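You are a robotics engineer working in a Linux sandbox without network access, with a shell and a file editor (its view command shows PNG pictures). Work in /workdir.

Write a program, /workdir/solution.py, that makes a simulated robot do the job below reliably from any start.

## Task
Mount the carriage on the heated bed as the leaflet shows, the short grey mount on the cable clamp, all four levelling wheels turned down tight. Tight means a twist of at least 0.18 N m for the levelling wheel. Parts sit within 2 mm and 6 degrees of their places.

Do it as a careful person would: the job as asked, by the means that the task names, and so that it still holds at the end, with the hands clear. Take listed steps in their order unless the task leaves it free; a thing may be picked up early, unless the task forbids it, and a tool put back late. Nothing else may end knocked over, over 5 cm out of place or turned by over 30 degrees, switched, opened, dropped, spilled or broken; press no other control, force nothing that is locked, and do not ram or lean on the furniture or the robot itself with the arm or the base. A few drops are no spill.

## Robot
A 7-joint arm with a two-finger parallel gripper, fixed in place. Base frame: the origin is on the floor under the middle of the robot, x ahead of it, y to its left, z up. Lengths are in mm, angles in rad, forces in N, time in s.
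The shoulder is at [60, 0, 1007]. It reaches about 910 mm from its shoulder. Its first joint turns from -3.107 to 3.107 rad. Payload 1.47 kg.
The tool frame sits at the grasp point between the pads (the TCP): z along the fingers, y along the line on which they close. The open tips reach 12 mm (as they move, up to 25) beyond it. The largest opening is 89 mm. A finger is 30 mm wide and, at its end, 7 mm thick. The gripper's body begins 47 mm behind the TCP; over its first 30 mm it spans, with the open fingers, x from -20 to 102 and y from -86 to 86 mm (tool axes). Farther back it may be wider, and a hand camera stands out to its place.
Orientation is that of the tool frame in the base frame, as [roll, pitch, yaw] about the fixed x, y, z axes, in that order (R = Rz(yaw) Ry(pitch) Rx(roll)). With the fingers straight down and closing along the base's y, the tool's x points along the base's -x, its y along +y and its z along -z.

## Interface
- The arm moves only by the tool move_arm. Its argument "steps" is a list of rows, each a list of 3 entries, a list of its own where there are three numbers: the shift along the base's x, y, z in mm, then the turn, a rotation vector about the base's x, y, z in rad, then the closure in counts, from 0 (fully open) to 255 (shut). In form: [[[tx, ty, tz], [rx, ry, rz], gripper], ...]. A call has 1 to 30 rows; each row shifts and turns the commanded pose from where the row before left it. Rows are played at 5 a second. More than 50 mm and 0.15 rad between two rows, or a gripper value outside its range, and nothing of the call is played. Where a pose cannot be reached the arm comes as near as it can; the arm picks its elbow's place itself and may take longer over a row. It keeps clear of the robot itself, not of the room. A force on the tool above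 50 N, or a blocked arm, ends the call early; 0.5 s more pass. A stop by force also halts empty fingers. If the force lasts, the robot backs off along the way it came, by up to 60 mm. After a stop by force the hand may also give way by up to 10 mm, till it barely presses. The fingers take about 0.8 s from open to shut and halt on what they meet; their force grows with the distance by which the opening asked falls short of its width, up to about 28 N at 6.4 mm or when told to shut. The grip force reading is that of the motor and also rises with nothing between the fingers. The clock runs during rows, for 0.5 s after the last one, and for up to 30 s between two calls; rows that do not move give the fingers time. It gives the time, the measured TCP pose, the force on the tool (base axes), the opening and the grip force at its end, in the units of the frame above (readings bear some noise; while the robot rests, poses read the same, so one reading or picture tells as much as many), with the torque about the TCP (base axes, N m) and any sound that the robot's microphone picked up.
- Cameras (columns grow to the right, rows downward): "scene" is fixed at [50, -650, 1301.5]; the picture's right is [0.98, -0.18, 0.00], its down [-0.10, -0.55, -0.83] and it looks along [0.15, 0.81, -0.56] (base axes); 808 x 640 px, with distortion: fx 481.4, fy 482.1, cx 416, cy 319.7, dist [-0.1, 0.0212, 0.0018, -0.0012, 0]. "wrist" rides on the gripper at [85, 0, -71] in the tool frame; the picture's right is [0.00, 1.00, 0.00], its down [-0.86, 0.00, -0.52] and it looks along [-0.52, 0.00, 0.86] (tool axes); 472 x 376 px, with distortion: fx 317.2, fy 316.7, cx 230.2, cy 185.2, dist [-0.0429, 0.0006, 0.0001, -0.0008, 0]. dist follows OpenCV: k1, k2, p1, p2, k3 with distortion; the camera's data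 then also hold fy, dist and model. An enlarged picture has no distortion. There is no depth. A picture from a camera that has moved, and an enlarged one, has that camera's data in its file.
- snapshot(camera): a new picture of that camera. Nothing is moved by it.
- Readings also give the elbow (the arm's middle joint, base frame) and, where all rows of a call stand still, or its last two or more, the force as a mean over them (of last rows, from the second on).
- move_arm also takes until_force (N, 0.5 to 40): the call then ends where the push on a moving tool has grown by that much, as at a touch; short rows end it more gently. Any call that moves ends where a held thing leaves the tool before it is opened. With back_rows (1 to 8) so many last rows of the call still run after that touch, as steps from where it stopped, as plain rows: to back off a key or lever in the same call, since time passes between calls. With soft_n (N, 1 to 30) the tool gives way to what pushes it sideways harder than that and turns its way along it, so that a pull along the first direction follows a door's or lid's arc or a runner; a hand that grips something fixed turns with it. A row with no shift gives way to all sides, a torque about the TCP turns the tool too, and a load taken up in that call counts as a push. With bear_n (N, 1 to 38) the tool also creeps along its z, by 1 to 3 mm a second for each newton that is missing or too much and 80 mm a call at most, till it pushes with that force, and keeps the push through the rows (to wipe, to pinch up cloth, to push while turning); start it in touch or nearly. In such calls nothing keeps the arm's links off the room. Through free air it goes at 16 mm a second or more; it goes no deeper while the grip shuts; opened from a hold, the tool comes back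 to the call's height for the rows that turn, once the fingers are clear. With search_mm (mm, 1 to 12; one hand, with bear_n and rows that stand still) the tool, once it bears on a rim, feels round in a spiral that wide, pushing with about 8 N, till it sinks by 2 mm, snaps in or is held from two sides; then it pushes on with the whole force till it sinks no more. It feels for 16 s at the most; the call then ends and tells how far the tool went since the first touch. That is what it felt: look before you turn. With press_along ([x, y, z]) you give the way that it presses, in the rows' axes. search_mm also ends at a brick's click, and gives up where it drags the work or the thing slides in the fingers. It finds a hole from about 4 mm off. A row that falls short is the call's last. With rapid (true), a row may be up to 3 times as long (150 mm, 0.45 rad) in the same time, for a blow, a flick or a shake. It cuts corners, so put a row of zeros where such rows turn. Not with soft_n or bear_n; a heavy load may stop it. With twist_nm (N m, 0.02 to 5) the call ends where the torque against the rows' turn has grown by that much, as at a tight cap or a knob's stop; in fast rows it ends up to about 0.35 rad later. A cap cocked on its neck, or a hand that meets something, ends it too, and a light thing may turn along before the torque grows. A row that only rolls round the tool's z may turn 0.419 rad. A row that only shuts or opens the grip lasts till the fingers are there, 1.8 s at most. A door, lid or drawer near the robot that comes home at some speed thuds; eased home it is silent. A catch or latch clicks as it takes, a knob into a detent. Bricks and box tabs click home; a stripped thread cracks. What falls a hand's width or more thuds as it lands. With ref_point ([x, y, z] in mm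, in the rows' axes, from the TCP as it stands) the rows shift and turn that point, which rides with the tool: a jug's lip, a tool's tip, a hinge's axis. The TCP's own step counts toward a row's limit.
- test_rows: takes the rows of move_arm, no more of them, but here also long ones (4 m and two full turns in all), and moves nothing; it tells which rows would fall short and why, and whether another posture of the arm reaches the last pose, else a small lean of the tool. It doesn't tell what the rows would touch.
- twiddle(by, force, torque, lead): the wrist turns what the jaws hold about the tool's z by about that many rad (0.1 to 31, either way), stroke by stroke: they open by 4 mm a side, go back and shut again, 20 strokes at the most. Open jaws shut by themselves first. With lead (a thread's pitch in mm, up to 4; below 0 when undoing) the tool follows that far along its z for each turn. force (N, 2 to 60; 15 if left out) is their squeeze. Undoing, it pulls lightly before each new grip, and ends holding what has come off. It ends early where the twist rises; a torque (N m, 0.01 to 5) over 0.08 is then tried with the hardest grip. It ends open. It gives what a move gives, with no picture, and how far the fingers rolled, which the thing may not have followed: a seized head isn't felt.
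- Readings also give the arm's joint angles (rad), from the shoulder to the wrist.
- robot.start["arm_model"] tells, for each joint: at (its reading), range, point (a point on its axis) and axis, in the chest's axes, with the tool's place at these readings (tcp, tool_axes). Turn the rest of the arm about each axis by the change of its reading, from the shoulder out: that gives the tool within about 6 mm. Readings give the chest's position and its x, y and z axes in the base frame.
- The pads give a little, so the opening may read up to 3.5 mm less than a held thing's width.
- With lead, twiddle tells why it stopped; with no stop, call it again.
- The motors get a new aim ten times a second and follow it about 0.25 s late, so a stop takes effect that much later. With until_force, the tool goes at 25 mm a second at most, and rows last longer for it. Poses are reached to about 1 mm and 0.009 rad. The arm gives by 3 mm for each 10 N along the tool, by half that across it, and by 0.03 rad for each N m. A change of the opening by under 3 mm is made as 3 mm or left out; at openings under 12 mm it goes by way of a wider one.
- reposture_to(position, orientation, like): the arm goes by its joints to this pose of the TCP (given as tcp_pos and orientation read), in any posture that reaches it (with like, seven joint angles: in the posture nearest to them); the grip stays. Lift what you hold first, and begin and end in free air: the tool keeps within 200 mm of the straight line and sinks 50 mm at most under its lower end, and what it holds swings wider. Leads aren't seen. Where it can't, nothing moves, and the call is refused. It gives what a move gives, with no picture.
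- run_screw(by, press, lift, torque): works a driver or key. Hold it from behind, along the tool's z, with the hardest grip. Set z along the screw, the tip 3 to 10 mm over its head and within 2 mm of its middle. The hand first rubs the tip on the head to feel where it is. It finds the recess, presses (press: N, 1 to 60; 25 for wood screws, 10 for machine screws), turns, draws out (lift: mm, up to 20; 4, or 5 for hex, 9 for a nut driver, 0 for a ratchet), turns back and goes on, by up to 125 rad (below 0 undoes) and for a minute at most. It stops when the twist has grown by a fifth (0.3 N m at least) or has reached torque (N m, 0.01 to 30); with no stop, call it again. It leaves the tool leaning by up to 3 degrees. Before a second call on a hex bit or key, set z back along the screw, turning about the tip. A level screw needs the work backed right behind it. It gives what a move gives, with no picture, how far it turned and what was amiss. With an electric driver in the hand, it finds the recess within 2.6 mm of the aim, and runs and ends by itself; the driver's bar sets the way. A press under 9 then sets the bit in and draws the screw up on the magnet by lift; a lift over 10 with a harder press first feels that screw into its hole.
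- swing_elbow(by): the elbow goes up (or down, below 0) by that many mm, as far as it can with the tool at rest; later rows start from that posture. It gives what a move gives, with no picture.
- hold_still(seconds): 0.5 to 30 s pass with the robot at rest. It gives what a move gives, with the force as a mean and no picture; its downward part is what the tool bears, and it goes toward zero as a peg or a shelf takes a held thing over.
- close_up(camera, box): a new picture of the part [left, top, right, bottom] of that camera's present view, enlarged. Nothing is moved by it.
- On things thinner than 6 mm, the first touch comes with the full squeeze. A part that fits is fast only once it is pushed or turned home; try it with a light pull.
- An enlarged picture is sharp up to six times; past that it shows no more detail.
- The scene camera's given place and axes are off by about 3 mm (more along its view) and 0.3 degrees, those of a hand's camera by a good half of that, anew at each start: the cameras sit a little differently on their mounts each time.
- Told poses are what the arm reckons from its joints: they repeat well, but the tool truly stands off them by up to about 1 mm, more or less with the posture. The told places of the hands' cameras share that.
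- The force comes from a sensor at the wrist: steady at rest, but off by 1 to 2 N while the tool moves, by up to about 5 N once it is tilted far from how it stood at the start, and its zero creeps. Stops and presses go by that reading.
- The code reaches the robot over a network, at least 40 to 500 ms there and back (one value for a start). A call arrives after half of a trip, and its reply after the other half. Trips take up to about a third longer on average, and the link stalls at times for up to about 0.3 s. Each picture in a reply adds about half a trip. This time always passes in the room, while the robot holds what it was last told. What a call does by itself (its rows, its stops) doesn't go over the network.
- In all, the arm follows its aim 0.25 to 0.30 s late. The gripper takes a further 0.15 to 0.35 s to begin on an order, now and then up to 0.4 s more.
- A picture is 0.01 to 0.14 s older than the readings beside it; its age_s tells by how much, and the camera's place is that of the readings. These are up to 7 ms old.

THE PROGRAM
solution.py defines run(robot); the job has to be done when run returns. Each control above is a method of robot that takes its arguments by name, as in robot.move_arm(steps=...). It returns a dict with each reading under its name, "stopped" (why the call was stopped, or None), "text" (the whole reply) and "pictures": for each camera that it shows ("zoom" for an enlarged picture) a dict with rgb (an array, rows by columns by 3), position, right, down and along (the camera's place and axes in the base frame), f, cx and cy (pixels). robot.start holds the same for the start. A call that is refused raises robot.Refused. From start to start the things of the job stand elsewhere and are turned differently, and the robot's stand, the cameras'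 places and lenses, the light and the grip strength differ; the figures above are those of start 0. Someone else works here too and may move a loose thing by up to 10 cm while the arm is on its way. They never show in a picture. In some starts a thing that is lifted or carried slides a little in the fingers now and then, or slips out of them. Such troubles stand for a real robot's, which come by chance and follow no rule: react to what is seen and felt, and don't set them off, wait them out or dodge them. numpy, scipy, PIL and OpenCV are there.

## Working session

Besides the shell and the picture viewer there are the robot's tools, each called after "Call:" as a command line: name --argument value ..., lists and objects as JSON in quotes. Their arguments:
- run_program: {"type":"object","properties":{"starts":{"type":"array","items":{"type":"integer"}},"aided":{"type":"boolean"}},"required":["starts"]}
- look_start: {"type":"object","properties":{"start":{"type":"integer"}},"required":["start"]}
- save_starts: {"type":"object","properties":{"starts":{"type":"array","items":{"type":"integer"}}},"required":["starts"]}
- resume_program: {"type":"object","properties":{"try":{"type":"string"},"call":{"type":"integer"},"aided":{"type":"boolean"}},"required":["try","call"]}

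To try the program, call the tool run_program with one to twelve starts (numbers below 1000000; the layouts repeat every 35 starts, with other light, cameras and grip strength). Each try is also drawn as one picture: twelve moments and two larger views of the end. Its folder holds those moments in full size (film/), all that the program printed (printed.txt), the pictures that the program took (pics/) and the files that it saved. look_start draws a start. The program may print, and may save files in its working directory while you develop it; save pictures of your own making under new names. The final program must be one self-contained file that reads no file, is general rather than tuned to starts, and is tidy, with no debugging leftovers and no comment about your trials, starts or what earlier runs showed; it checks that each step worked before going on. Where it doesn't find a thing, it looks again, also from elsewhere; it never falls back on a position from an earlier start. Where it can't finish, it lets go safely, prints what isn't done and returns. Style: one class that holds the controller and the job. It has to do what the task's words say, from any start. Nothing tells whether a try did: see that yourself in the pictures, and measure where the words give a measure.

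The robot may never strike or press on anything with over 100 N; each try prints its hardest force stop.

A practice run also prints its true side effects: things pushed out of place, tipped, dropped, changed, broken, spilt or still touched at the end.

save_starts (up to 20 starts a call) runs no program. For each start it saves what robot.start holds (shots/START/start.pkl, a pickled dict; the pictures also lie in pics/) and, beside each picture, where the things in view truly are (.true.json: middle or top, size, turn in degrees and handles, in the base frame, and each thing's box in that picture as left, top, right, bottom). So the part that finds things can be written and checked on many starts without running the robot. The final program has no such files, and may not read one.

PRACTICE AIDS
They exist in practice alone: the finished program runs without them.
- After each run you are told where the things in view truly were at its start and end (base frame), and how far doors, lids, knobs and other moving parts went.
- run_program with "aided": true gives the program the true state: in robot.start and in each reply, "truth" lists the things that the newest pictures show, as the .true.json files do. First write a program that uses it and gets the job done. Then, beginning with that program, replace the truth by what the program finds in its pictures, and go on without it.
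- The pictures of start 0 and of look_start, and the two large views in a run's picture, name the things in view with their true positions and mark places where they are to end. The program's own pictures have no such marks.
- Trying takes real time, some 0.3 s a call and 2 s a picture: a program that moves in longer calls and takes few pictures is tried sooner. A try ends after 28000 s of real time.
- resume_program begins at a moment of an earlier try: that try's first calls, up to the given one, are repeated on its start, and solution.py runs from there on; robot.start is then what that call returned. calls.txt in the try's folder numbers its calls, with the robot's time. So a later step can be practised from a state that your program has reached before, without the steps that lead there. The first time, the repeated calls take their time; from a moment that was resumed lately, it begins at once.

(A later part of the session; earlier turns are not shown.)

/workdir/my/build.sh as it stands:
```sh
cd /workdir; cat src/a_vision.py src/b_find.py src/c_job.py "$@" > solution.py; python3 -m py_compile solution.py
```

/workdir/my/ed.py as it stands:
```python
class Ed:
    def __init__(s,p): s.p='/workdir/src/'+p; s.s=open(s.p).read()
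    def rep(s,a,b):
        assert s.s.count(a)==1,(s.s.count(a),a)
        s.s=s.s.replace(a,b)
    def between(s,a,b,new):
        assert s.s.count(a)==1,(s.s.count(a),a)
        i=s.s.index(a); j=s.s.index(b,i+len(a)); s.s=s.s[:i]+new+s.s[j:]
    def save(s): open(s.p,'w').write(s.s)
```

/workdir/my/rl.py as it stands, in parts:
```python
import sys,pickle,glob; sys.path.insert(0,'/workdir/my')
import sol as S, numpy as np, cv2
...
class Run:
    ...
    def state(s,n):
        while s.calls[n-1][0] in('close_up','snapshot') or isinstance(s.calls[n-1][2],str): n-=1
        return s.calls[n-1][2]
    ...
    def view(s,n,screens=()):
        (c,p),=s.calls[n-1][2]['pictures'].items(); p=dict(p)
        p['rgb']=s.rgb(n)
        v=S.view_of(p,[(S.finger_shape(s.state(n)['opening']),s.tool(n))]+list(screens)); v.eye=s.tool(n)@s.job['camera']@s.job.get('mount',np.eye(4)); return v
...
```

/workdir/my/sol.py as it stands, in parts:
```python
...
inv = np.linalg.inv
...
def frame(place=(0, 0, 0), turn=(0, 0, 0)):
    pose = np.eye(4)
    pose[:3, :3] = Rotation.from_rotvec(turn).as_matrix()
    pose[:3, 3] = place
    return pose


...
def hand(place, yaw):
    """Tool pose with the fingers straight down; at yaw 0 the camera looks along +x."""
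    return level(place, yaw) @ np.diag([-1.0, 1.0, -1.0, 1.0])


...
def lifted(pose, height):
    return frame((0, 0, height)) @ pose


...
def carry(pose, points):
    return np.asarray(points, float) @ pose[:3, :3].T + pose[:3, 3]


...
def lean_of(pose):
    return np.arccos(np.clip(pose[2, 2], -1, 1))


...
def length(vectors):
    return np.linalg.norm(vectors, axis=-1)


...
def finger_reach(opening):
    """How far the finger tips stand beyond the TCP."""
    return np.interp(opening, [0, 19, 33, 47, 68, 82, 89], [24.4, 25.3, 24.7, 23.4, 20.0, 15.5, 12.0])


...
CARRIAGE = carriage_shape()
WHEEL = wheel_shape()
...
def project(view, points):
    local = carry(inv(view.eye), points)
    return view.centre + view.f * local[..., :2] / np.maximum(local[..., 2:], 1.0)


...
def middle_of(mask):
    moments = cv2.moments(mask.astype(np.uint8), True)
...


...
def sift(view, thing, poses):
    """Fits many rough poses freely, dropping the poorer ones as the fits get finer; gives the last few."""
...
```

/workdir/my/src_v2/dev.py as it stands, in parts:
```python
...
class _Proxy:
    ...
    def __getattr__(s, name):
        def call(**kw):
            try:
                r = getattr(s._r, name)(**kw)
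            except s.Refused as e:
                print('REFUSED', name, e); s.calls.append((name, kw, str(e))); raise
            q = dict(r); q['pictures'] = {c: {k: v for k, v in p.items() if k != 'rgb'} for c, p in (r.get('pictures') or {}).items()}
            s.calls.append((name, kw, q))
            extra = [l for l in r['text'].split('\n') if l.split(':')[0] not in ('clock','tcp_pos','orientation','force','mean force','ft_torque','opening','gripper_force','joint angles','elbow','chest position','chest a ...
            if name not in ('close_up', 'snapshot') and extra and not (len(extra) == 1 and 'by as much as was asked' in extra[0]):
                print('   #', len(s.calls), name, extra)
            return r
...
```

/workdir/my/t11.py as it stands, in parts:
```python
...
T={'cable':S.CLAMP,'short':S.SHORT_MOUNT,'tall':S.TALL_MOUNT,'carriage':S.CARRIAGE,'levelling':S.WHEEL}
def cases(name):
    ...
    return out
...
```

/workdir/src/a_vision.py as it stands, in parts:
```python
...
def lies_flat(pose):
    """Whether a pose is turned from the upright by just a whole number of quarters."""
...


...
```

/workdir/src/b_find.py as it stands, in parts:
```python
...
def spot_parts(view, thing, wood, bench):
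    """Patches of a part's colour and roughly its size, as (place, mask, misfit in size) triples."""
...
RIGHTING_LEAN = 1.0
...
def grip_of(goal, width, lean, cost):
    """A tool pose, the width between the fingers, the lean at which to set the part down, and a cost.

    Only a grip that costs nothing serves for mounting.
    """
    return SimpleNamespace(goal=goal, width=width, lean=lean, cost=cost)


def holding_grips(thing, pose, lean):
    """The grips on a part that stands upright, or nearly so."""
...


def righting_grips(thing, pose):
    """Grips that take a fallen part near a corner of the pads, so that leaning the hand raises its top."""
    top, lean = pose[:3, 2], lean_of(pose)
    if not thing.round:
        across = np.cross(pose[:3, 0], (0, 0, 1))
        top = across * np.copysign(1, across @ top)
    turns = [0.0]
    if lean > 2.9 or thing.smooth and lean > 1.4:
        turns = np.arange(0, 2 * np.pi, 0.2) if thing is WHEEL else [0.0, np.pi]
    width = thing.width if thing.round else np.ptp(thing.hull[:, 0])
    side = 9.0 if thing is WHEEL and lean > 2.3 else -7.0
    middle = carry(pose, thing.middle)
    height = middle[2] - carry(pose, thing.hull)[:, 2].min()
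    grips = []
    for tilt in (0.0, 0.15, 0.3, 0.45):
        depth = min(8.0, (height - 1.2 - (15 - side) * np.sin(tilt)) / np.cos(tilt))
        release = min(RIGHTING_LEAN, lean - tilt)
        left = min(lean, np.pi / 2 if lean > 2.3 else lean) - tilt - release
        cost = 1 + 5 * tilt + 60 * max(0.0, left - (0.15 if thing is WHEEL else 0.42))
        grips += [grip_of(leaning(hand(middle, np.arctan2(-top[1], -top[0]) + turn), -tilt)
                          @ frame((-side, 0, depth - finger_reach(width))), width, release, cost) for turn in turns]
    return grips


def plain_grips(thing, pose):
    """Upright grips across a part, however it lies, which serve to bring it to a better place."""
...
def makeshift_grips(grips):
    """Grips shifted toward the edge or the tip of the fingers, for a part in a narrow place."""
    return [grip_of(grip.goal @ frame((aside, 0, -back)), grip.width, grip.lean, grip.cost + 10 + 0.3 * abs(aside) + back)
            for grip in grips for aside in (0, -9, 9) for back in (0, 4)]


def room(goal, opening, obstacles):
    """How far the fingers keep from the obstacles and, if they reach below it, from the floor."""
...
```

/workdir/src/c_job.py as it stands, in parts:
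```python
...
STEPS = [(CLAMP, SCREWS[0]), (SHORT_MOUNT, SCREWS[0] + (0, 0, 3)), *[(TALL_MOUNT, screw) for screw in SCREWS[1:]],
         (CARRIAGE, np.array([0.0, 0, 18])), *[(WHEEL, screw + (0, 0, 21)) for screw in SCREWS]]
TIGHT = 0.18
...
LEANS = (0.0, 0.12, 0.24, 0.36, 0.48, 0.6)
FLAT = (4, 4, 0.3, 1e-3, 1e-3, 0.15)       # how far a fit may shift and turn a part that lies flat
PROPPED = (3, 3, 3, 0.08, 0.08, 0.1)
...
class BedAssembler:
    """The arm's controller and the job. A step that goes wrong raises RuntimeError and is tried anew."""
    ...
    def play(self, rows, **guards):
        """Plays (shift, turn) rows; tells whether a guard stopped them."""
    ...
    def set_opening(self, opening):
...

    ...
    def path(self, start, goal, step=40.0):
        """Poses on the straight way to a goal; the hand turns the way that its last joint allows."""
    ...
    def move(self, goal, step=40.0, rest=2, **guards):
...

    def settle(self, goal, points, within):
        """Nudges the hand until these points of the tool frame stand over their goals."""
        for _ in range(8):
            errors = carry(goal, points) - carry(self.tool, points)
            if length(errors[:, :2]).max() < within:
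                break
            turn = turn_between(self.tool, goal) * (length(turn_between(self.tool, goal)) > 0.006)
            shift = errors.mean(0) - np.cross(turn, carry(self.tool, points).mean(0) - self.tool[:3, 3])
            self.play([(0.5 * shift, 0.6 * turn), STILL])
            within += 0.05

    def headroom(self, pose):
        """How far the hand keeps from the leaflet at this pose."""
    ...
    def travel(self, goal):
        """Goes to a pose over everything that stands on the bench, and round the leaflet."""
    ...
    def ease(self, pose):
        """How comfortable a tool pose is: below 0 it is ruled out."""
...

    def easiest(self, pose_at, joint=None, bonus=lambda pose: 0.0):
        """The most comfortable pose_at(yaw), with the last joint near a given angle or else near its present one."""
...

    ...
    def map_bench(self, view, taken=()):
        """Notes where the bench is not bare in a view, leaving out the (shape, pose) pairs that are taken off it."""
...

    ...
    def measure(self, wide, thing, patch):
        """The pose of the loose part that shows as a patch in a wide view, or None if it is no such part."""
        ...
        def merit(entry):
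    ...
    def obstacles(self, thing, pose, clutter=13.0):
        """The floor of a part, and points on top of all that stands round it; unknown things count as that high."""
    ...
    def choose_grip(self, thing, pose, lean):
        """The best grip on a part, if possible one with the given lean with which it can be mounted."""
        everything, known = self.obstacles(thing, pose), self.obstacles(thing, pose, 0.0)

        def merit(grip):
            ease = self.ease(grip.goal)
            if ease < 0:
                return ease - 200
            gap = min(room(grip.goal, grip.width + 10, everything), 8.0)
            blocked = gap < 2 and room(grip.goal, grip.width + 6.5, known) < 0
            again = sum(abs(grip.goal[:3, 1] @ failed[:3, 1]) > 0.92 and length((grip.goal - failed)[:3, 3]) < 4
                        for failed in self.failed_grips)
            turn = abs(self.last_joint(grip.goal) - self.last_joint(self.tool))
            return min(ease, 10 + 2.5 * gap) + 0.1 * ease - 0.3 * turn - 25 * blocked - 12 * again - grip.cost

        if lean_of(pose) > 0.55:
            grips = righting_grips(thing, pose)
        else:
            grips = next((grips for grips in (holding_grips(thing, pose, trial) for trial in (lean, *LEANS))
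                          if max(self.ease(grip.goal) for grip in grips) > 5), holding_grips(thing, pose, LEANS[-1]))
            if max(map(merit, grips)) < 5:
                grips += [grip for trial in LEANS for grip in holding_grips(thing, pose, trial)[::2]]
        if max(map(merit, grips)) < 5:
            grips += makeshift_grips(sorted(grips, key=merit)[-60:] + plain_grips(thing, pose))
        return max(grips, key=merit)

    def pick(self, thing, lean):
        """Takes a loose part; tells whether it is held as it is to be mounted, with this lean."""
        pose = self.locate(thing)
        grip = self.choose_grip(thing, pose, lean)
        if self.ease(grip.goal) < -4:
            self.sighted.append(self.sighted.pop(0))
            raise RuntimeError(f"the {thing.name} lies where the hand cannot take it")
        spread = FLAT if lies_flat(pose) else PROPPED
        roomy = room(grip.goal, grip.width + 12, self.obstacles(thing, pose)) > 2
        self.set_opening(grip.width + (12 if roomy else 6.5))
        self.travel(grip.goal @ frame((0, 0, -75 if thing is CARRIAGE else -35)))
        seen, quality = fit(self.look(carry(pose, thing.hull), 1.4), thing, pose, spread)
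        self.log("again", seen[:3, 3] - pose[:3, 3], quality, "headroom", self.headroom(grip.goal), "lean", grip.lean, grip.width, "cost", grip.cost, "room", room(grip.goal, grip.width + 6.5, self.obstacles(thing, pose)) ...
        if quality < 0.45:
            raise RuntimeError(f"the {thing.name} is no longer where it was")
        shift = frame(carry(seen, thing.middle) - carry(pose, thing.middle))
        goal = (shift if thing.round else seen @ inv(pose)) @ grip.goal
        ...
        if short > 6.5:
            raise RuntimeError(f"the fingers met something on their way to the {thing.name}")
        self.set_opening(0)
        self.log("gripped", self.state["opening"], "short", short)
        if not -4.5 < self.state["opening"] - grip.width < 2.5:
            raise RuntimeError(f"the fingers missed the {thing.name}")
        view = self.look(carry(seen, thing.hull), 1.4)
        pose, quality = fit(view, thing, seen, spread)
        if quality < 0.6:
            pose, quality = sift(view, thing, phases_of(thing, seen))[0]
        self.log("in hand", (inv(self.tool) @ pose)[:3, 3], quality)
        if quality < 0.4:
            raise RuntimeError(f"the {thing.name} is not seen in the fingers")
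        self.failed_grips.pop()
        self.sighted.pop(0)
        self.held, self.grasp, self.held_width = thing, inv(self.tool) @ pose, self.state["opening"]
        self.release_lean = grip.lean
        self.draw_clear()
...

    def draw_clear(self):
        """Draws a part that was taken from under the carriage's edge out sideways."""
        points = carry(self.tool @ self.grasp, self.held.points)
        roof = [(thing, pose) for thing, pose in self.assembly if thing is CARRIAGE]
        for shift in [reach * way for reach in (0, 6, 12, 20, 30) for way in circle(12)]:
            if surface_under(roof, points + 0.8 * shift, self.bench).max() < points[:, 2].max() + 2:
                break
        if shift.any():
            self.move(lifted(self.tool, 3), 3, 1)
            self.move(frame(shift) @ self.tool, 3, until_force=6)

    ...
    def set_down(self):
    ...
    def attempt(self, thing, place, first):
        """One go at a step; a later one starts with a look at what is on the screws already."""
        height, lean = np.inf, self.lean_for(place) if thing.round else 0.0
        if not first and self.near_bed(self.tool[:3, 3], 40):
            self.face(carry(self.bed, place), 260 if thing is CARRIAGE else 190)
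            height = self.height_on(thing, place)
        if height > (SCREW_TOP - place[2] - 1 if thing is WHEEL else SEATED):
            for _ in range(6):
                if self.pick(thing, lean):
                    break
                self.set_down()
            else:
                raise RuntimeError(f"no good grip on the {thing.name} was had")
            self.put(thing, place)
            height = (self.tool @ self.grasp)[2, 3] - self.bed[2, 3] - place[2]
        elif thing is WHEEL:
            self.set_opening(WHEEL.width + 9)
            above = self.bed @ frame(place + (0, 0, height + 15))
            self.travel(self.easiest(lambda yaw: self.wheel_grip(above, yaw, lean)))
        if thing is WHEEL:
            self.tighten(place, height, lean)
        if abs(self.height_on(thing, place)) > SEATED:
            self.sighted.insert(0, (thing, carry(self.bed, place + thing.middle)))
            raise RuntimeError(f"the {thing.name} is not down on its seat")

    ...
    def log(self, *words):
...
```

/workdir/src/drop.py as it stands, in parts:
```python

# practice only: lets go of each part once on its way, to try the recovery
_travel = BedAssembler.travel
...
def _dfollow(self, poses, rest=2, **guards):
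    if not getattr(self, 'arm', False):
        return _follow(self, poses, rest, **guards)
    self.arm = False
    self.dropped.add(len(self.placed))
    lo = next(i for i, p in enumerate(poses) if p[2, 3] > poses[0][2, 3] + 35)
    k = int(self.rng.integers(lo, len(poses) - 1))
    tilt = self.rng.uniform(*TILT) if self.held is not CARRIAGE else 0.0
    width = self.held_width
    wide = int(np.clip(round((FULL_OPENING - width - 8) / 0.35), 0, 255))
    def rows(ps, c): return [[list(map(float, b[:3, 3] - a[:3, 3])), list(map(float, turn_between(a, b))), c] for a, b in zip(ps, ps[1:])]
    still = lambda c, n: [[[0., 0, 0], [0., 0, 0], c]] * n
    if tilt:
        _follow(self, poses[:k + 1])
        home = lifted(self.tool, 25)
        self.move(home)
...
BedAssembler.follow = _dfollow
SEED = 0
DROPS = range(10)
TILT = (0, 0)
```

```bash
cd /workdir; python3 - <<'EOF'
import sys; sys.path.insert(0,'/workdir/my')
from ed import Ed
e=Ed('c_job.py')
e.between('''        if lean_of(pose) > 0.55:
            grips = righting''','    def pick(','''        if lean_of(pose) > 0.55 and thing is not CARRIAGE:
            kinds = [righting_grips(thing, pose)]
        else:
            kinds = [holding_grips(thing, pose, trial) for trial in dict.fromkeys((lean, *LEANS))]
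        best = []
        for grips in kinds + [makeshift_grips(sum(kinds, []) + plain_grips(thing, pose))]:
            best.append(max(grips, key=merit))
            if merit(best[-1]) > 5:
                break
        return max(best, key=merit)

''')
e.rep('FLAT = (4, 4, 0.3, 1e-3, 1e-3, 0.15)','FLAT = (4, 4, 0.3, 1e-4, 1e-4, 0.15)')
e.rep('''        if quality < 0.6:
            pose, quality = sift(''','''        if quality < 0.5:
            pose, quality = sift(''')
e.save()
e=Ed('b_find.py')
e.rep('''        release = min(RIGHTING_LEAN, lean - tilt)
        left = min(lean, np.pi / 2 if lean > 2.3 else lean) - tilt - release
        cost = 1 + 5 * tilt + 60 * max(0.0, left - (0.15 if thing is WHEEL else 0.42))
''','''        release, cost = min(RIGHTING_LEAN, lean - tilt), 1 + 40 * abs(tilt - needed)
''')
e.rep('''    grips = []
    for tilt in (0.0''','''    needed = np.clip(lean - RIGHTING_LEAN - 0.12, 0, 0.45 if thing is WHEEL else 0.15)
    grips = []
    for tilt in (0.0''')
e.rep("for grip in grips for aside in (0, -9, 9) for back in (0, 4)]","for grip in grips for aside in (0, -9, 9) for back in (0, 4)]")
e.save()
EOF
sh my/build.sh && cp solution.py my/sol.py; grep -h "in hand" runs/01[456]*/printed.txt | awk '{print $NF}' | sort -n | head -12 | tr '\n' ' '
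cat > my/t12.py <<'EOF'
from rl import *
from t11 import cases,T
import time
def setup(name,n):
    c=[c for c in cases(name) if c[1]==n][0]; name,n,kind,xyz,lean,q,placed=c; r=Run(name); thing=T[kind]
    job=S.BedAssembler(type('R',(),dict(start=r.start,Refused=Exception))); job.state=r.state(n)
    for k,v in r.job.items(): setattr(job,k,v)
    job.placed=[(t,S.frame(p)) for t,p in S.STEPS[:placed]]
    w=n
    while r.calls[w-1][0]!='snapshot': w-=1
    wide=r.view(w,job.assembly); close=r.view(n,job.assembly); job.look=lambda *a:close
    spots=S.spot_parts(wide,thing,job.wood,job.bench); tgt=S.project(wide,xyz); spot=min(spots,key=lambda s:S.length(S.middle_of(s[1])-tgt))
    p=job.measure(wide,thing,spot[1]); job.map_bench(wide,[(thing,p)]); return job,thing,p
for a in sys.argv[1:]:
    name,ns=a.split(':')
    for n in map(int,ns.split(',')):
        job,thing,p=setup(name,n); t=time.process_time(); g=job.choose_grip(thing,p,0.0); t=time.process_time()-t
        print(name,n,thing.name,S.carry(S.inv(job.bed),p[:3,3]).round(),'lean %.2f'%S.lean_of(p),'-> w %.1f lean %.2f cost %.0f handlean %.2f room %.1f known %.1f ease %.0f  %.0fs'%(g.width,g.lean,g.cost,np.pi-S.lean_of(g.goal),S.room(g.goal,g.width+6.5,job.obstacles(thing,p)),S.room(g.goal,g.width+6.5,job.obstacles(thing,p,0.)),job.ease(g.goal),t))
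EOF
OMP_NUM_THREADS=1 python3 my/t12.py 016_start0:145,202 016_start2:141,349,392,588,708,791,317 016_start3:355 016_start4:217,616,783,336
```

```text
0.37 0.57 0.67 0.68 0.68 0.69 0.69 0.7 0.7 0.7 0.7 0.71 016_start0 145 cable clamp [-58.  39.  -0.] lean 0.00 -> w 18.0 lean 0.36 cost 0 handlean 0.36 room 0.5 known 0.5 ease 30  0s
016_start0 202 cable clamp [140.  44. -14.] lean 0.00 -> w 18.0 lean 0.00 cost 0 handlean 0.00 room 20.0 known 20.0 ease 30  0s
016_start2 141 tall mount [  13. -129.   -5.] lean 1.57 -> w 16.0 lean 1.00 cost 1 handlean 0.15 room 3.4 known 3.4 ease 2  0s
016_start2 349 carriage [-1.  2. 14.] lean 0.13 -> w 82.0 lean 0.00 cost 0 handlean 0.13 room 15.9 known 15.9 ease 30  0s
016_start2 392 levelling wheel [-120.   49.  -11.] lean 0.32 -> w 38.0 lean 0.24 cost 0 handlean 0.23 room -0.5 known 2.2 ease 30  1s
016_start2 588 levelling wheel [ 49. -71.   3.] lean 0.76 -> w 37.0 lean 0.00 cost 29 handlean 0.00 room 1.6 known 1.6 ease 30  0s
016_start2 708 levelling wheel [  52. -127.   -1.] lean 3.14 -> w 38.0 lean 1.00 cost 1 handlean 0.45 room 8.4 known 8.4 ease 30  0s
016_start2 791 levelling wheel [72. 22.  0.] lean 0.00 -> w 38.0 lean 0.24 cost 17 handlean 0.24 room 0.5 known 0.5 ease 30  7s
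016_start2 317 carriage [230.  32. -14.] lean 0.00 -> w 82.0 lean 0.00 cost 0 handlean 0.00 room 20.0 known 20.0 ease 30  0s
016_start3 355 carriage [151. -32.   1.] lean 0.27 -> w 82.0 lean 0.00 cost 0 handlean 0.27 room 10.9 known 10.9 ease 30  0s
016_start4 217 tall mount [-100.   53.    5.] lean 1.28 -> w 16.2 lean 0.00 cost 29 handlean 0.00 room 3.0 known 3.0 ease 30  0s
016_start4 616 levelling wheel [-75.   1.   2.] lean 0.01 -> w 38.0 lean 0.48 cost 17 handlean 0.48 room 0.6 known 0.6 ease 30  7s
016_start4 783 levelling wheel [ -6. -24.  33.] lean 0.75 -> w 38.0 lean 0.75 cost 1 handlean 0.00 room -4.2 known -4.2 ease 3  0s
016_start4 336 carriage [207.  58. -14.] lean 0.00 -> w 82.0 lean 0.00 cost 0 handlean 0.00 room 20.0 known 20.0 ease 30  0s
```

```bash
cd /workdir; python3 - <<'EOF'
import sys; sys.path.insert(0,'/workdir/my')
from ed import Ed
e=Ed('c_job.py')
e.rep('''            blocked = gap < 2 and room(grip.goal, grip.width + 6.5, known) < 0
''','''            grip.blocked = gap < 2 and room(grip.goal, grip.width + 6.5, known) < -0.5
''')
e.rep("- 25 * blocked - 12 * again","- 45 * grip.blocked - 12 * again")
e.rep('''        spread = FLAT if lies_flat(pose) else PROPPED
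''','''        if grip.blocked or len(self.failed_grips) > 2:
            self.failed_grips = []
            return self.drag(thing, pose)
        spread = FLAT if lies_flat(pose) else PROPPED
''')
e.rep('''    def draw_clear(self):''','''    def drag(self, thing, pose):
        """Lays the shut fingers on a part that cannot be gripped and draws it away from what hems it in."""
        middle, top = carry(pose, thing.middle), carry(pose, thing.hull)[:, 2].max()
        obstacles = self.obstacles(thing, pose)
        offsets = np.vstack([middle - obstacles[1], 99 * (middle - self.bed[:3, 3])]) * (1, 1, 0)
        away = (offsets / length(offsets)[:, None] ** 4).sum(0)
        goal = self.easiest(lambda yaw: hand(middle + (0, 0, finger_reach(0)), yaw),
                            bonus=lambda goal: 3 * min(room(lifted(goal, 5), 0, obstacles), 5.0))
        self.log("shove", away / length(away), self.ease(goal))
        self.set_opening(0)
        self.travel(lifted(goal, top - middle[2] + 6))
        if self.move(goal, 2, 0, until_force=3):
            self.play([(2.5 * away / length(away), np.zeros(3))] * 9, bear_n=3.0)
        self.move(lifted(self.tool, 40), 10)

    def draw_clear(self):''')
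e.rep('''            for _ in range(6):
                if self.pick(thing, lean):
                    break
                self.set_down()
''','''            for _ in range(8):
                if self.pick(thing, lean):
                    break
                if self.held:
                    self.set_down()
''')
e.save()
e=Ed('b_find.py')
e.rep("width=width, lean=lean, cost=cost)","width=width, lean=lean, cost=cost, blocked=False)")
e.save()
e=Ed('drop.py')
e.rep("tilt = self.rng.uniform(*TILT) if self.held is not CARRIAGE else 0.0","tilt = self.rng.uniform(*TILT) * (self.rng.random() < PTILT) if self.held is not CARRIAGE else 0.0")
e.rep("TILT = (0, 0)","TILT = (1.0, 1.5)\nPTILT = 0.4")
e.rep("SEED = 0","SEED = 1")
e.save()
EOF
sh my/build.sh && cp solution.py my/sol.py;  sh my/build.sh src/dev.py src/drop.py
```

```text
(no output)
```

Call:
run_program --starts '[6,9,10]'

```text
start 6: the program ran to its end; ended at 2033 s after 1158 calls; force stops 2, the hardest at 52 N; side effects: none; picture: runs/017_start6/film.png
truly, at the start (base frame, mm): cable clamp middle [512.0, 180.0, 746.0], turned -127.0 degrees; short bed mount middle [465.0, 240.0, 747.0], turned 53.0 degrees; tall bed mount middle [173.0, 496.0, 749.0], turned 172.0 degrees; tall bed mount middle [339.0, 260.0, 749.0], turned 43.0 degrees; tall bed mount middle [291.0, 542.0, 749.0], turned 113.0 degrees; bed carriage middle [679.0, 329.0, 751.0], turned -18.0 degrees; levelling wheel middle [484.0, 595.0, 746.0], turned -120.0 degrees; levelling wheel middle [229.0, 400.0, 746.0], turned -39.0 degrees; levelling wheel middle [563.0, 515.0, 746.0], turned 91.0 degrees; levelling wheel middle [402.0, 510.0, 746.0], turned 147.0 degrees; heated bed middle [445.0, 375.0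, 766.0], turned -45.0 degrees
truly, at the end (base frame, mm): cable clamp middle [452.0, 448.0, 760.0], turned -47.0 degrees; short bed mount middle [439.0, 462.0, 764.0], turned 13.0 degrees; tall bed mount middle [453.0, 288.0, 763.0], turned -139.0 degrees; tall bed mount middle [531.0, 361.0, 763.0], turned 41.0 degrees; tall bed mount middle [360.0, 387.0, 763.0], turned 116.0 degrees; bed carriage middle [446.0, 375.0, 783.0], turned 133.0 degrees; levelling wheel middle [439.0, 461.0, 781.0], turned -120.0 degrees; levelling wheel middle [531.0, 362.0, 781.0], turned -125.0 degrees; levelling wheel middle [452.0, 288.0, 781.0], turned 154.0 degrees; levelling wheel middle [360.0, 388.0, 781.0], turned 168.0 degrees; heated bed middle [445.0, 375.0, 766.0], turned -47.0 degrees; leaflet middle [704.0, 600.0, 873.0], turned -45.0 degrees
rm ['stops so far: 2, the hardest at 52 N']
   # 1124 move_arm ['stops so far: 2, the hardest at 52 N']
   # 1125 move_arm ['stops so far: 2, the hardest at 52 N']
1967.3 #1126 wheel [-0.27  0.12  2.4 ] 0.0 0.86 [ 0.18  0.68  0.57  1.68 -0.45  0.91 -2.14]
   # 1127 move_arm ['stops so far: 2, the hardest at 52 N']
   # 1128 move_arm ['stops so far: 2, the hardest at 52 N']
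   # 1129 move_arm ['stops so far: 2, the hardest at 52 N']
   # 1130 move_arm ['stops so far: 2, the hardest at 52 N']
1980.7 #1131 wheel [ 0.01 -0.19  1.73] 0.0 0.83 [ 0.2   0.68  0.55  1.67 -0.43  0.92 -2.15]
   # 1132 move_arm ['stops so far: 2, the hardest at 52 N']
   # 1133 move_arm ['stops so far: 2, the hardest at 52 N']
   # 1134 move_arm ['stops so far: 2, the hardest at 52 N']
   # 1135 move_arm ['stops so far: 2, the hardest at 52 N']
1993.0 #1136 wheel [0.03 0.42 1.43] 0.0 0.86 [ 0.19  0.68  0.56  1.68 -0.45  0.91 -2.14]
   # 1137 move_arm ['stops so far: 2, the hardest at 52 N']
   # 1138 move_arm ['stops so far: 2, the hardest at 52 N']
   # 1139 move_arm ['stops so far: 2, the hardest at 52 N']
   # 1140 move_arm ['stops so far: 2, the hardest at 52 N']
2006.8 #1141 wheel [ 0.17 -0.14  0.8 ] 0.0 0.85 [ 0.18  0.69  0.58  1.68 -0.45  0.91 -2.14]
   # 1142 move_arm ['stops so far: 2, the hardest at 52 N']
   # 1143 move_arm ['stops so far: 2, the hardest at 52 N', 'stopped in row 12: the torque grew by the amount asked; the commanded pose is now the measured one']
   # 1144 move_arm ['stops so far: 2, the hardest at 52 N']
   # 1145 move_arm ['stops so far: 2, the hardest at 52 N']
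   # 1146 move_arm ['stops so far: 2, the hardest at 52 N']
   # 1147 move_arm ['stops so far: 2, the hardest at 52 N']
   # 1148 move_arm ['stops so far: 2, the hardest at 52 N']
   # 1149 move_arm ['stops so far: 2, the hardest at 52 N']
   # 1150 move_arm ['stops so far: 2, the hardest at 52 N']
   # 1151 move_arm ['stops so far: 2, the hardest at 52 N']
2023.1 #1151 TIGHT [0.06 0.05 0.2  0.09 0.2  0.2  0.26 0.29]
   # 1152 move_arm ['stops so far: 2, the hardest at 52 N']
   # 1153 move_arm ['stops so far: 2, the hardest at 52 N']
2026.2 #1154 track [-0.17 -0.79 -0.  ] -47.31 0.97
2026.2 #1155 height levelling wheel [0.61 0.13 0.83] [ 0.   -0.    0.21] 0.84 1.0
The carriage is mounted and all four wheels are tight.
   # 1156 move_arm ['stops so far: 2, the hardest at 52 N']
   # 1157 move_arm ['stops so far: 2, the hardest at 52 N']
   # 1158 move_arm ['stops so far: 2, the hardest at 52 N']

start 9: the program ran to its end; ended at 775 s after 412 calls; force stops 0; side effects: none; picture: runs/017_start9/film.png
truly, at the start (base frame, mm): cable clamp middle [325.0, 303.0, 746.0], turned -93.0 degrees; short bed mount middle [678.0, 339.0, 747.0], turned 90.0 degrees; tall bed mount middle [452.0, 552.0, 749.0], turned 110.0 degrees; tall bed mount middle [363.0, 227.0, 749.0], turned -3.0 degrees; tall bed mount middle [493.0, 588.0, 749.0], turned 76.0 degrees; bed carriage middle [611.0, 107.0, 751.0], turned -41.0 degrees; levelling wheel middle [453.0, 174.0, 746.0], turned -44.0 degrees; levelling wheel middle [301.0, 444.0, 746.0], turned 53.0 degrees; levelling wheel middle [229.0, 336.0, 746.0], turned 112.0 degrees; levelling wheel middle [406.0, 496.0, 746.0], turned 19.0 degrees; stepper driver middle [111.0, 658.0, 757.0], turned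 -45.0 degrees; stepper driver middle [87.0, 682.0, 757.0], turned -45.0 degrees; memory stick middle [149.0, 694.0, 763.0], turned -45.0 degrees; relay middle [123.0, 720.0, 760.0], turned -45.0 degrees
truly, at the end (base frame, mm): cable clamp middle [520.0, 377.0, 760.0], turned -45.0 degrees; short bed mount middle [507.0, 390.0, 764.0], turned 6.0 degrees; tall bed mount middle [573.0, 539.0, 747.0], turned -127.0 degrees; tall bed mount middle [430.0, 314.0, 763.0], turned 111.0 degrees; tall bed mount middle [526.0, 218.0, 763.0], turned 145.0 degrees; bed carriage middle [611.0, 107.0, 751.0], turned -41.0 degrees; levelling wheel middle [453.0, 174.0, 746.0], turned -44.0 degrees; levelling wheel middle [301.0, 444.0, 746.0], turned 53.0 degrees; levelling wheel middle [229.0, 336.0, 746.0], turned 112.0 degrees; levelling wheel middle [406.0, 496.0, 746.0], turned 19.0 degrees; heated bed middle [516.0, 305.0, 766.0], turned -45.0 degrees; leaflet middle [782.0, 530.0, 873.0], turned -46.0 degrees
 739.52] lean 0.0 q 0.33 flat 0.33 share 0.97 score 0.49
 665.4 #354 measure tall mount [293.39 450.43 739.52] lean 0.0 q 0.34 flat 0.34 share 0.95 score 0.54
 674.2 #357 measure tall mount [459.83 179.82 739.52] lean 0.0 q 0.32 flat 0.32 share 0.98 score 0.54
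 680.4 #360 measure tall mount [306.   460.85 747.52] lean 1.57 q 0.33 flat 0.33 share 0.95 score 0.58
 688.4 #363 measure tall mount [309.94 437.59 739.53] lean 0.0 q 0.36 flat 0.36 share 0.98 score 0.58
 688.4 #364 measure tall mount [227.22 344.03 755.57] lean 1.78 q 0.42 flat 0.39 share 0.89 score 0.74
 698.6 #367 measure tall mount [310.19 440.21 747.53] lean 1.57 q 0.56 flat 0.56 share 0.84 score 0.6
 698.6 #368 measure tall mount [443.9  187.04 744.17] lean 1.29 q 0.4 flat 0.31 share 0.89 score 0.55
 707.8 #371 measure tall mount [412.4  510.71 745.16] lean 1.23 q 0.33 flat 0.3 share 0.89 score 0.77
 707.8 #372 measure tall mount [579.71 532.75 747.54] lean 1.57 q 0.83 flat 0.83 share 0.99 score 0.93
Trying again: the tall mount lies where the hand cannot take it
 718.0 #377 measure tall mount [405.11 495.07 747.51] lean 1.57 q 0.33 flat 0.33 share 0.97 score 0.58
 726.0 #380 measure tall mount [399.   486.37 739.52] lean 0.0 q 0.33 flat 0.33 share 0.97 score 0.56
 726.0 #381 measure tall mount [289.87 446.17 739.52] lean 0.0 q 0.34 flat 0.34 share 0.97 score 0.49
 734.3 #384 measure tall mount [578.57 532.75 747.54] lean 1.57 q 0.92 flat 0.92 share 0.96 score 0.92
Trying again: the tall mount lies where the hand cannot take it
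 740.9 #389 measure tall mount [578.98 532.77 747.55] lean 1.57 q 0.92 flat 0.92 share 0.97 score 0.93
Trying again: the tall mount lies where the hand cannot take it
 747.6 #394 measure tall mount [564.86 543.43 747.55] lean 1.57 q 0.91 flat 0.91 share 0.97 score 0.93
Trying again: the tall mount lies where the hand cannot take it
 754.2 #399 measure tall mount [579.46 532.56 747.55] lean 1.57 q 0.91 flat 0.91 share 0.97 score 0.93
Trying again: the tall mount lies where the hand cannot take it
 760.8 #404 measure tall mount [579.03 532.65 747.55] lean 1.57 q 0.92 flat 0.92 share 0.96 score 0.92
Trying again: the tall mount lies where the hand cannot take it
 767.4 #409 measure tall mount [578.78 532.52 747.53] lean 1.57 q 0.91 flat 0.91 share 0.96 score 0.92
Trying again: the tall mount lies where the hand cannot take it
Stopped: the tall mount could not be mounted. Not mounted: tall mount, carriage, levelling wheel, levelling wheel, levelling wheel, levelling wheel.

start 10: the program ran to its end; ended at 2749 s after 1340 calls; force stops 0; side effects: none; picture: runs/017_start10/film.png
truly, at the start (base frame, mm): cable clamp middle [475.0, 108.0, 746.0], turned -87.0 degrees; short bed mount middle [646.0, 388.0, 747.0], turned 102.0 degrees; tall bed mount middle [710.0, 339.0, 749.0], turned 17.0 degrees; tall bed mount middle [375.0, 266.0, 749.0], turned -84.0 degrees; tall bed mount middle [454.0, 460.0, 749.0], turned 62.0 degrees; bed carriage middle [630.0, 42.0, 751.0], turned 38.0 degrees; levelling wheel middle [310.0, 340.0, 746.0], turned 127.0 degrees; levelling wheel middle [250.0, 386.0, 746.0], turned 16.0 degrees; levelling wheel middle [549.0, 460.0, 746.0], turned -71.0 degrees; levelling wheel middle [356.0, 206.0, 746.0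], turned -13.0 degrees; heated bed middle [552.0, 269.0, 766.0], turned -45.0 degrees
truly, at the end (base frame, mm): cable clamp middle [556.0, 343.0, 760.0], turned -45.0 degrees; short bed mount middle [543.0, 356.0, 764.0], turned 106.0 degrees; tall bed mount middle [466.0, 279.0, 763.0], turned -123.0 degrees; tall bed mount middle [562.0, 183.0, 763.0], turned -61.0 degrees; tall bed mount middle [639.0, 260.0, 763.0], turned 11.0 degrees; bed carriage middle [649.0, 113.0, 759.0], turned 101.0 degrees; levelling wheel middle [310.0, 340.0, 746.0], turned 127.0 degrees; levelling wheel middle [250.0, 386.0, 746.0], turned 16.0 degrees; levelling wheel middle [549.0, 460.0, 746.0], turned -71.0 degrees; levelling wheel middle [356.0, 206.0, 746.0], turned -13.0 degrees; heated bed middle [552.0, 269.0, 766.0], turned -45.0 degrees; leaflet middle [717.0, 549.0, 873.0], turned -47.0 degrees
lat 0.51 share 0.76 score 0.78
2533.2 #1238 again [-0.24  0.2  -0.42] 0.82 headroom 181.18 lean 0.0 82.0 cost 0.0 room 20.0 20.0
2540.3 #1241 gripped 82.1 short 0.18
2540.3 #1242 in hand [-0.02 -0.42 21.92] 0.72
2540.3 #1242 free place [648.52 112.12 762.83] 24.36 30.0
2557.5 #1251 measure carriage [647.62 114.27 747.19] lean 0.07 q 0.73 flat 0.52 share 0.76 score 0.78
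2564.5 #1253 again [-0.34  0.07 -0.27] 0.81 headroom 180.71 lean 0.0 82.0 cost 0.0 room 19.84 19.84
2571.1 #1256 gripped 82.1 short -0.21
2571.1 #1257 in hand [ 0.35 -0.37 21.85] 0.7
2571.1 #1257 free place [648.12 112.08 762.49] 24.37 30.0
2588.2 #1266 measure carriage [648.27 113.63 747.16] lean 0.07 q 0.74 flat 0.52 share 0.75 score 0.77
2595.2 #1268 again [-0.33  0.03  0.1 ] 0.79 headroom 180.99 lean 0.0 82.0 cost 0.0 room 20.0 20.0
2602.0 #1271 gripped 82.1 short 0.8
2602.0 #1272 in hand [-0.37 -0.32 21.64] 0.71
2602.0 #1272 free place [648.79 112.2  762.29] 24.37 30.0
2619.0 #1281 measure carriage [648.65 114.11 747.17] lean 0.07 q 0.73 flat 0.48 share 0.76 score 0.78
2626.3 #1283 again [-0.19  0.21  0.15] 0.8 headroom 180.04 lean 0.0 82.0 cost 0.0 room 20.0 20.0
2633.5 #1286 gripped 82.1 short -0.8
2633.5 #1287 in hand [-0.34 -0.43 21.79] 0.73
2633.5 #1287 free place [648.78 112.2  762.7 ] 24.37 30.0
2651.2 #1296 measure carriage [648.89 113.43 747.11] lean 0.07 q 0.74 flat 0.52 share 0.75 score 0.78
2660.1 #1298 again [-0.59 -0.3  -0.19] 0.8 headroom 180.64 lean 0.0 82.0 cost 0.0 room 20.0 20.0
2666.6 #1301 gripped 82.1 short 0.22
2666.6 #1302 in hand [-0.66 -0.4  21.81] 0.72
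2666.6 #1302 free place [649.15 112.27 762.69] 24.36 30.0
2683.4 #1311 measure carriage [648.09 113.59 747.26] lean 0.07 q 0.74 flat 0.52 share 0.76 score 0.78
2691.8 #1313 again [-0.34  0.14 -0.12] 0.8 headroom 181.2 lean 0.0 82.0 cost 0.0 room 20.0 20.0
2699.9 #1317 gripped 82.1 short 0.09
2699.9 #1318 in hand [-0.15 -0.39 22.1 ] 0.71
2699.9 #1318 free place [648.65 112.22 763.34] 24.36 30.0
2717.4 #1327 measure carriage [648.02 113.79 746.99] lean 0.07 q 0.73 flat 0.54 share 0.76 score 0.78
2725.9 #1329 again [-0.43  0.3  -0.15] 0.81 headroom 180.76 lean 0.0 82.0 cost 0.0 room 20.0 20.0
2732.6 #1332 gripped 82.1 short -0.16
2732.6 #1333 in hand [-0.77 -0.45 21.4 ] 0.72
2732.6 #1333 free place [649.38 112.3  763.22] 24.37 30.0
Trying again: no good grip on the carriage was had
Stopped: the carriage could not be mounted. Not mounted: carriage, levelling wheel, levelling wheel, levelling wheel, levelling wheel.
```

```bash
cd /workdir; sed -i 's/and not (len(extra) == 1/and not extra[0].startswith("stops so far") and not (len(extra) == 1/' src/dev.py; cat > my/brief.sh <<'EOF'
# usage: brief.sh rundir from_call [lines]
grep "DROP\|Trying\|measure [a-z]\|again \[\|gripped\|free place\|TIGHT\|Stopped\|shove\|searched\|Error\|File\|force on\|blocked\|50 N" runs/$1/printed.txt | grep -v "practice" | awk '!($3=="measure" && $(NF-6)<0.6)' | sed 's/headroom.*lean/lean/; s/levelling //; s/; the commanded.*//; s/ share.*//; s/TIGHT.*/TIGHT/; s/  */ /g; s/bed frame/bf/' | awk -v f=$2 '{n=substr($2,2)+0; if (substr($2,1,1)=="#") on=(n>=f); if (on) {if (substr($2,1,1)=="#") $1=""; print}}' | cut -c1-130 | head -${3:-60}
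EOF
sh my/brief.sh 017_start6 0 400 | grep -v "gripped.*short -\?[01]\.\|again.*cost 0.0 room [1-9]" | head -120; grep -m3 -B3 "stops so far" runs/017_start6/printed.txt | cut -c1-250
```

```text
 #41 measure cable clamp [523.31 194.76 740.1 ] lean 0.0 q 0.82 flat 0.82
 #53 DROP cable clamp [520. 227.43 869.85] lean 1.22
 #61 measure cable clamp [559.81 297.76 740.15] lean 0.0 q 0.89 flat 0.69
 #87 measure short mount [465.57 239.7 740.17] lean 0.0 q 0.92 flat 0.92
 #90 again [0.01 0.03 0.05] 0.8 lean 0.48 16.0 cost 0.0 room -4.15 0.46
 #94 free place [411.49 180.36 771.72] 23.29 30.0
Trying again: the short mount slipped out of the fingers
 #104 measure short mount [449.23 228.57 748.14] lean 1.57 q 0.92 flat 0.92
 #107 again [ 0.59 -0.74 -0.01] 0.02 lean 1.0 16.0 cost 1.0 room 0.57 3.15
Trying again: the short mount is no longer where it was
 #116 measure short mount [502.77 217.25 748.13] lean 1.57 q 0.94 flat 0.94
 #119 again [ 0.69 0.02 -0. ] 0.92 lean 1.0 16.0 cost 1.0 room 20.0 20.0
 #123 free place [517.63 186.26 768.26] 23.47 30.0
 #134 measure short mount [521.81 196.61 740.17] lean 0.0 q 0.94 flat 0.94
 #145 DROP short mount [432.96 463.61 839.2 ] lean 1.18
 #159 measure short mount [430.42 419.37 754.17] lean 0.0 q 0.81 flat 0.81
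 #183 measure tall mount [291.59 542.07 740.17] lean 0.0 q 0.88 flat 0.88
 #191 DROP tall mount [329.9 450.82 796.68] bf [-136.6 -26.49 42.55]
 #198 measure tall mount [347.38 554.61 740.17] lean 0.0 q 0.82 flat 0.82
 #219 measure tall mount [172.37 496.21 740.17] lean 0.0 q 0.87 flat 0.87
 #230 DROP tall mount [246.8 444.21 842.15] lean 1.27
 #238 measure tall mount [280.52 442.75 748.14] lean 1.57 q 0.91 flat 0.91
 #241 again [-0.1 0.09 0. ] 0.92 lean 1.0 16.0 cost 1.0 room 20.0 20.0
 #245 free place [218.46 510.04 768.88] 22.79 30.0
 #253 measure tall mount [218.43 520.79 740.16] lean 0.0 q 0.9 flat 0.9
 #267 searched [-0.45 -0.62 -0.16] [-0.3, -0.7, 1.5] stopped in row 5: it sank and bears again, or is held from two sides
 #275 measure tall mount [339.01 260.22 740.17] lean 0.0 q 0.91 flat 0.91
 #284 DROP tall mount [467.25 329.58 796.87] bf [ 46.72 -16.18 42.75]
 #294 measure tall mount [432.01 311.05 754.18] lean 0.0 q 0.93 flat 0.93
 #307 searched [-0.43 -0.68 -0.33] [0.2, -0.2, 0.8] stopped in row 5: it sank and bears again, or is held from two sides
 #316 measure carriage [679.66 329.11 739.79] lean 0.0 q 0.78 flat 0.78
 #323 DROP carriage [469.08 368.19 801.07] bf [20.54 13.4 46.95]
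 #334 measure carriage [468.34 374.17 771.49] lean 0.18 q 0.7 flat 0.56
 #340 free place [631.11 254.09 762.03] 20.72 30.0
 #349 measure carriage [631.23 254.14 739.95] lean 0.0 q 0.83 flat 0.83
 #372 measure wheel [484.61 595.25 740.24] lean 0.0 q 0.87 flat 0.87
 #379 free place [378.84 594.94 769.05] 22.37 30.0
 #387 measure wheel [378.65 597.25 740.22] lean 0.0 q 0.94 flat 0.94
 #395 DROP wheel [395.29 557.67 809.61] bf [-165.16 94.86 55.5 ]
 #402 measure wheel [385.3 575.39 740.24] lean 0.0 q 0.89 flat 0.89
 #473 TIGHT
 #481 measure wheel [562.85 515.48 740.17] lean 0.0 q 0.79 flat 0.79
 #489 free place [378.87 594.74 769.19] 20.5 30.0
 #497 measure wheel [379.47 596.71 740.23] lean 0.0 q 0.94 flat 0.94
 #508 DROP wheel [351.63 516.31 859.84] lean 1.49
 #516 measure wheel [401.74 510.51 740.17] lean 0.0 q 0.89 flat 0.89
Trying again: the wheel does not sit on its screw
 #582 measure wheel [229.27 400.33 740.19] lean 0.0 q 0.81 flat 0.81
 # 601 move_arm ['stops so far: 1, the hardest at 52 N', 'stopped in row 2: the force on the tool passed its limit at 52 N (the re
Trying again: stopped in row 2: the force on the tool passed its limit at 52 N (the readings are from after the stop)
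 #602 free place [288.96 451.99 767.55] 22.42 30.0
 #610 measure wheel [289.38 451.52 740.21] lean 0.0 q 0.94 flat 0.94
 # 630 move_arm ['stops so far: 1, the hardest at 52 N', "stopped in row 3: the force on the tool changed by as much as was asked
 # 648 move_arm ['stops so far: 1, the hardest at 52 N', "stopped in row 3: the force on the tool changed by as much as was asked
 # 664 move_arm ['stops so far: 1, the hardest at 52 N', "stopped in row 3: the force on the tool changed by as much as was asked
 # 680 move_arm ['stops so far: 1, the hardest at 52 N', "stopped in row 3: the force on the tool changed by as much as was asked
Trying again: the wheel does not sit on its screw
 #702 measure wheel [330.61 538.43 740.19] lean 0.0 q 0.8 flat 0.8
Trying again: the wheel slipped out of the fingers
 #716 measure wheel [331.49 537.41 740.18] lean 0.0 q 0.77 flat 0.77
Trying again: the wheel slipped out of the fingers
 #731 measure wheel [349.26 510.07 740.16] lean 0.0 q 0.8 flat 0.8
 # 746 move_arm ['stops so far: 2, the hardest at 52 N', 'stopped in row 2: the force on the tool passed its limit at 50 N (the re
Trying again: the wheel slipped out of the fingers
Trying again: the wheel does not sit on its screw
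 #773 measure wheel [357.44 379.85 775.16] lean 0.0 q 0.6 flat 0.6
 #774 measure wheel [369.25 261.7 752.67] lean 3.14 q 0.83 flat 0.83
 #777 again [ 0.28 -0.08 -0.11] 0.85 lean 1.0 38.0 cost 1.0 room 10.0 10.0
 # 779 move_arm ['stops so far: 2, the hardest at 52 N', "stopped in row 4: the force on the tool changed by as much as was asked
Trying again: the fingers met something on their way to the wheel
 #825 TIGHT
 #833 measure wheel [369.27 261.04 752.75] lean 3.14 q 0.88 flat 0.88
 #836 again [ 0.16 -0.12 -0.07] 0.85 lean 1.0 38.0 cost 1.0 room 9.86 9.86
 # 838 move_arm ['stops so far: 2, the hardest at 52 N', "stopped in row 4: the force on the tool changed by as much as was asked
Trying again: the fingers met something on their way to the wheel
 #847 measure wheel [369.25 261.66 752.72] lean 3.14 q 0.88 flat 0.88
 #850 again [ 0.37 -0.42 -0.1 ] 0.86 lean 1.0 38.0 cost 1.0 room 5.51 9.9
 #855 free place [506.86 195.71 767.32] 20.9 30.0
 #863 measure wheel [507.04 208.9 757.35] lean 1.57 q 0.8 flat 0.8
 #866 again [ 0.52 -2.5 0.12] 0.57 lean 1.0 38.0 cost 1.0 room 10.86 12.12
 #870 free place [519.13 189.92 767.35] 23.24 30.0
 #878 measure wheel [522.86 198.67 740.22] lean 0.0 q 0.92 flat 0.92
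 #886 DROP wheel [508.82 217.54 810.16] bf [155.02 -65.49 56.05]
 #893 measure wheel [518.92 203.82 740.17] lean 0.0 q 0.94 flat 0.94
 # 905 move_arm ['stops so far: 2, the hardest at 52 N', "stopped in row 6: the force on the tool changed by as much as was asked
 #966 TIGHT
 #974 measure wheel [337.36 308.54 752.76] lean 3.14 q 0.85 flat 0.85
 #977 again [ 0.74 -0.03 -0.03] 0.8 lean 1.0 38.0 cost 1.0 room 8.22 8.22
 # 979 move_arm ['stops so far: 2, the hardest at 52 N', "stopped in row 4: the force on the tool changed by as much as was asked
Trying again: the fingers met something on their way to the wheel
 #988 measure wheel [338.17 308.8 752.7 ] lean 3.14 q 0.88 flat 0.88
 #991 again [-0.07 0.03 0.01] 0.83 lean 1.0 38.0 cost 13.0 room 10.21 10.21
 #995 free place [237.56 419.71 767.35] 21.24 30.0
 # 997 move_arm ['stops so far: 2, the hardest at 52 N', "stopped in row 12: the force on the tool changed by as much as was asked
 #1003 measure wheel [265.47 446.38 752.74] lean 3.14 q 0.87 flat 0.87
 #1006 again [-0.22 -0.32 -0.06] 0.86 lean 1.0 38.0 cost 1.0 room 20.0 20.0
 #1012 free place [219.16 435.94 767.35] 23.65 30.0
 # 1014 move_arm ['stops so far: 2, the hardest at 52 N', "stopped in row 12: the force on the tool changed by as much as was aske
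 #1020 measure wheel [227.83 445.21 757.33] lean 1.57 q 0.74 flat 0.74
 #1023 again [-0.73 -1.13 0.21] 0.56 lean 1.0 38.0 cost 1.0 room 20.0 20.0
 #1028 free place [213.88 478.84 767.36] 23.96 30.0
 #1036 measure wheel [216.67 487.53 740.22] lean 0.0 q 0.93 flat 0.93
 #1047 DROP wheel [487.96 377.57 892. ] lean 1.27
 #1072 measure wheel [674.64 459.26 740.26] lean 0.0 q 0.89 flat 0.89
 #1079 free place [624.94 363.69 770.06] 22.05 30.0
 # 1081 move_arm ['stops so far: 2, the hardest at 52 N', "stopped in row 12: the force on the tool changed by as much as was aske
 #1087 measure wheel [631.22 363.01 740.22] lean 0.0 q 0.91 flat 0.91
 # 1103 move_arm ['stops so far: 2, the hardest at 52 N', "stopped in row 5: the force on the tool changed by as much as was asked
 #1151 TIGHT
 994.1 #591 grasp 37.5 moved 0.04 0.86
 994.1 #592 track [-0.15 -0.02 -0.  ] -44.45 0.95
 994.1 #592 screw [0.48 0.19 0.  ] 0.37
   # 601 move_arm ['stops so far: 1, the hardest at 52 N', 'stopped in row 2: the force on the tool passed its limit at 52 N (the readings are from after the stop); the commanded pose is now the measured one']
Trying again: stopped in row 2: the force on the tool passed its limit at 52 N (the readings are from after the stop); the commanded pose is now the measured one
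   # 602 move_arm ['stops so far: 1, the hardest at 52 N']
1006.8 #602 free place [288.96 451.99 767.55] 22.42 30.0
   # 603 move_arm ['stops so far: 1, the hardest at 52 N']
```

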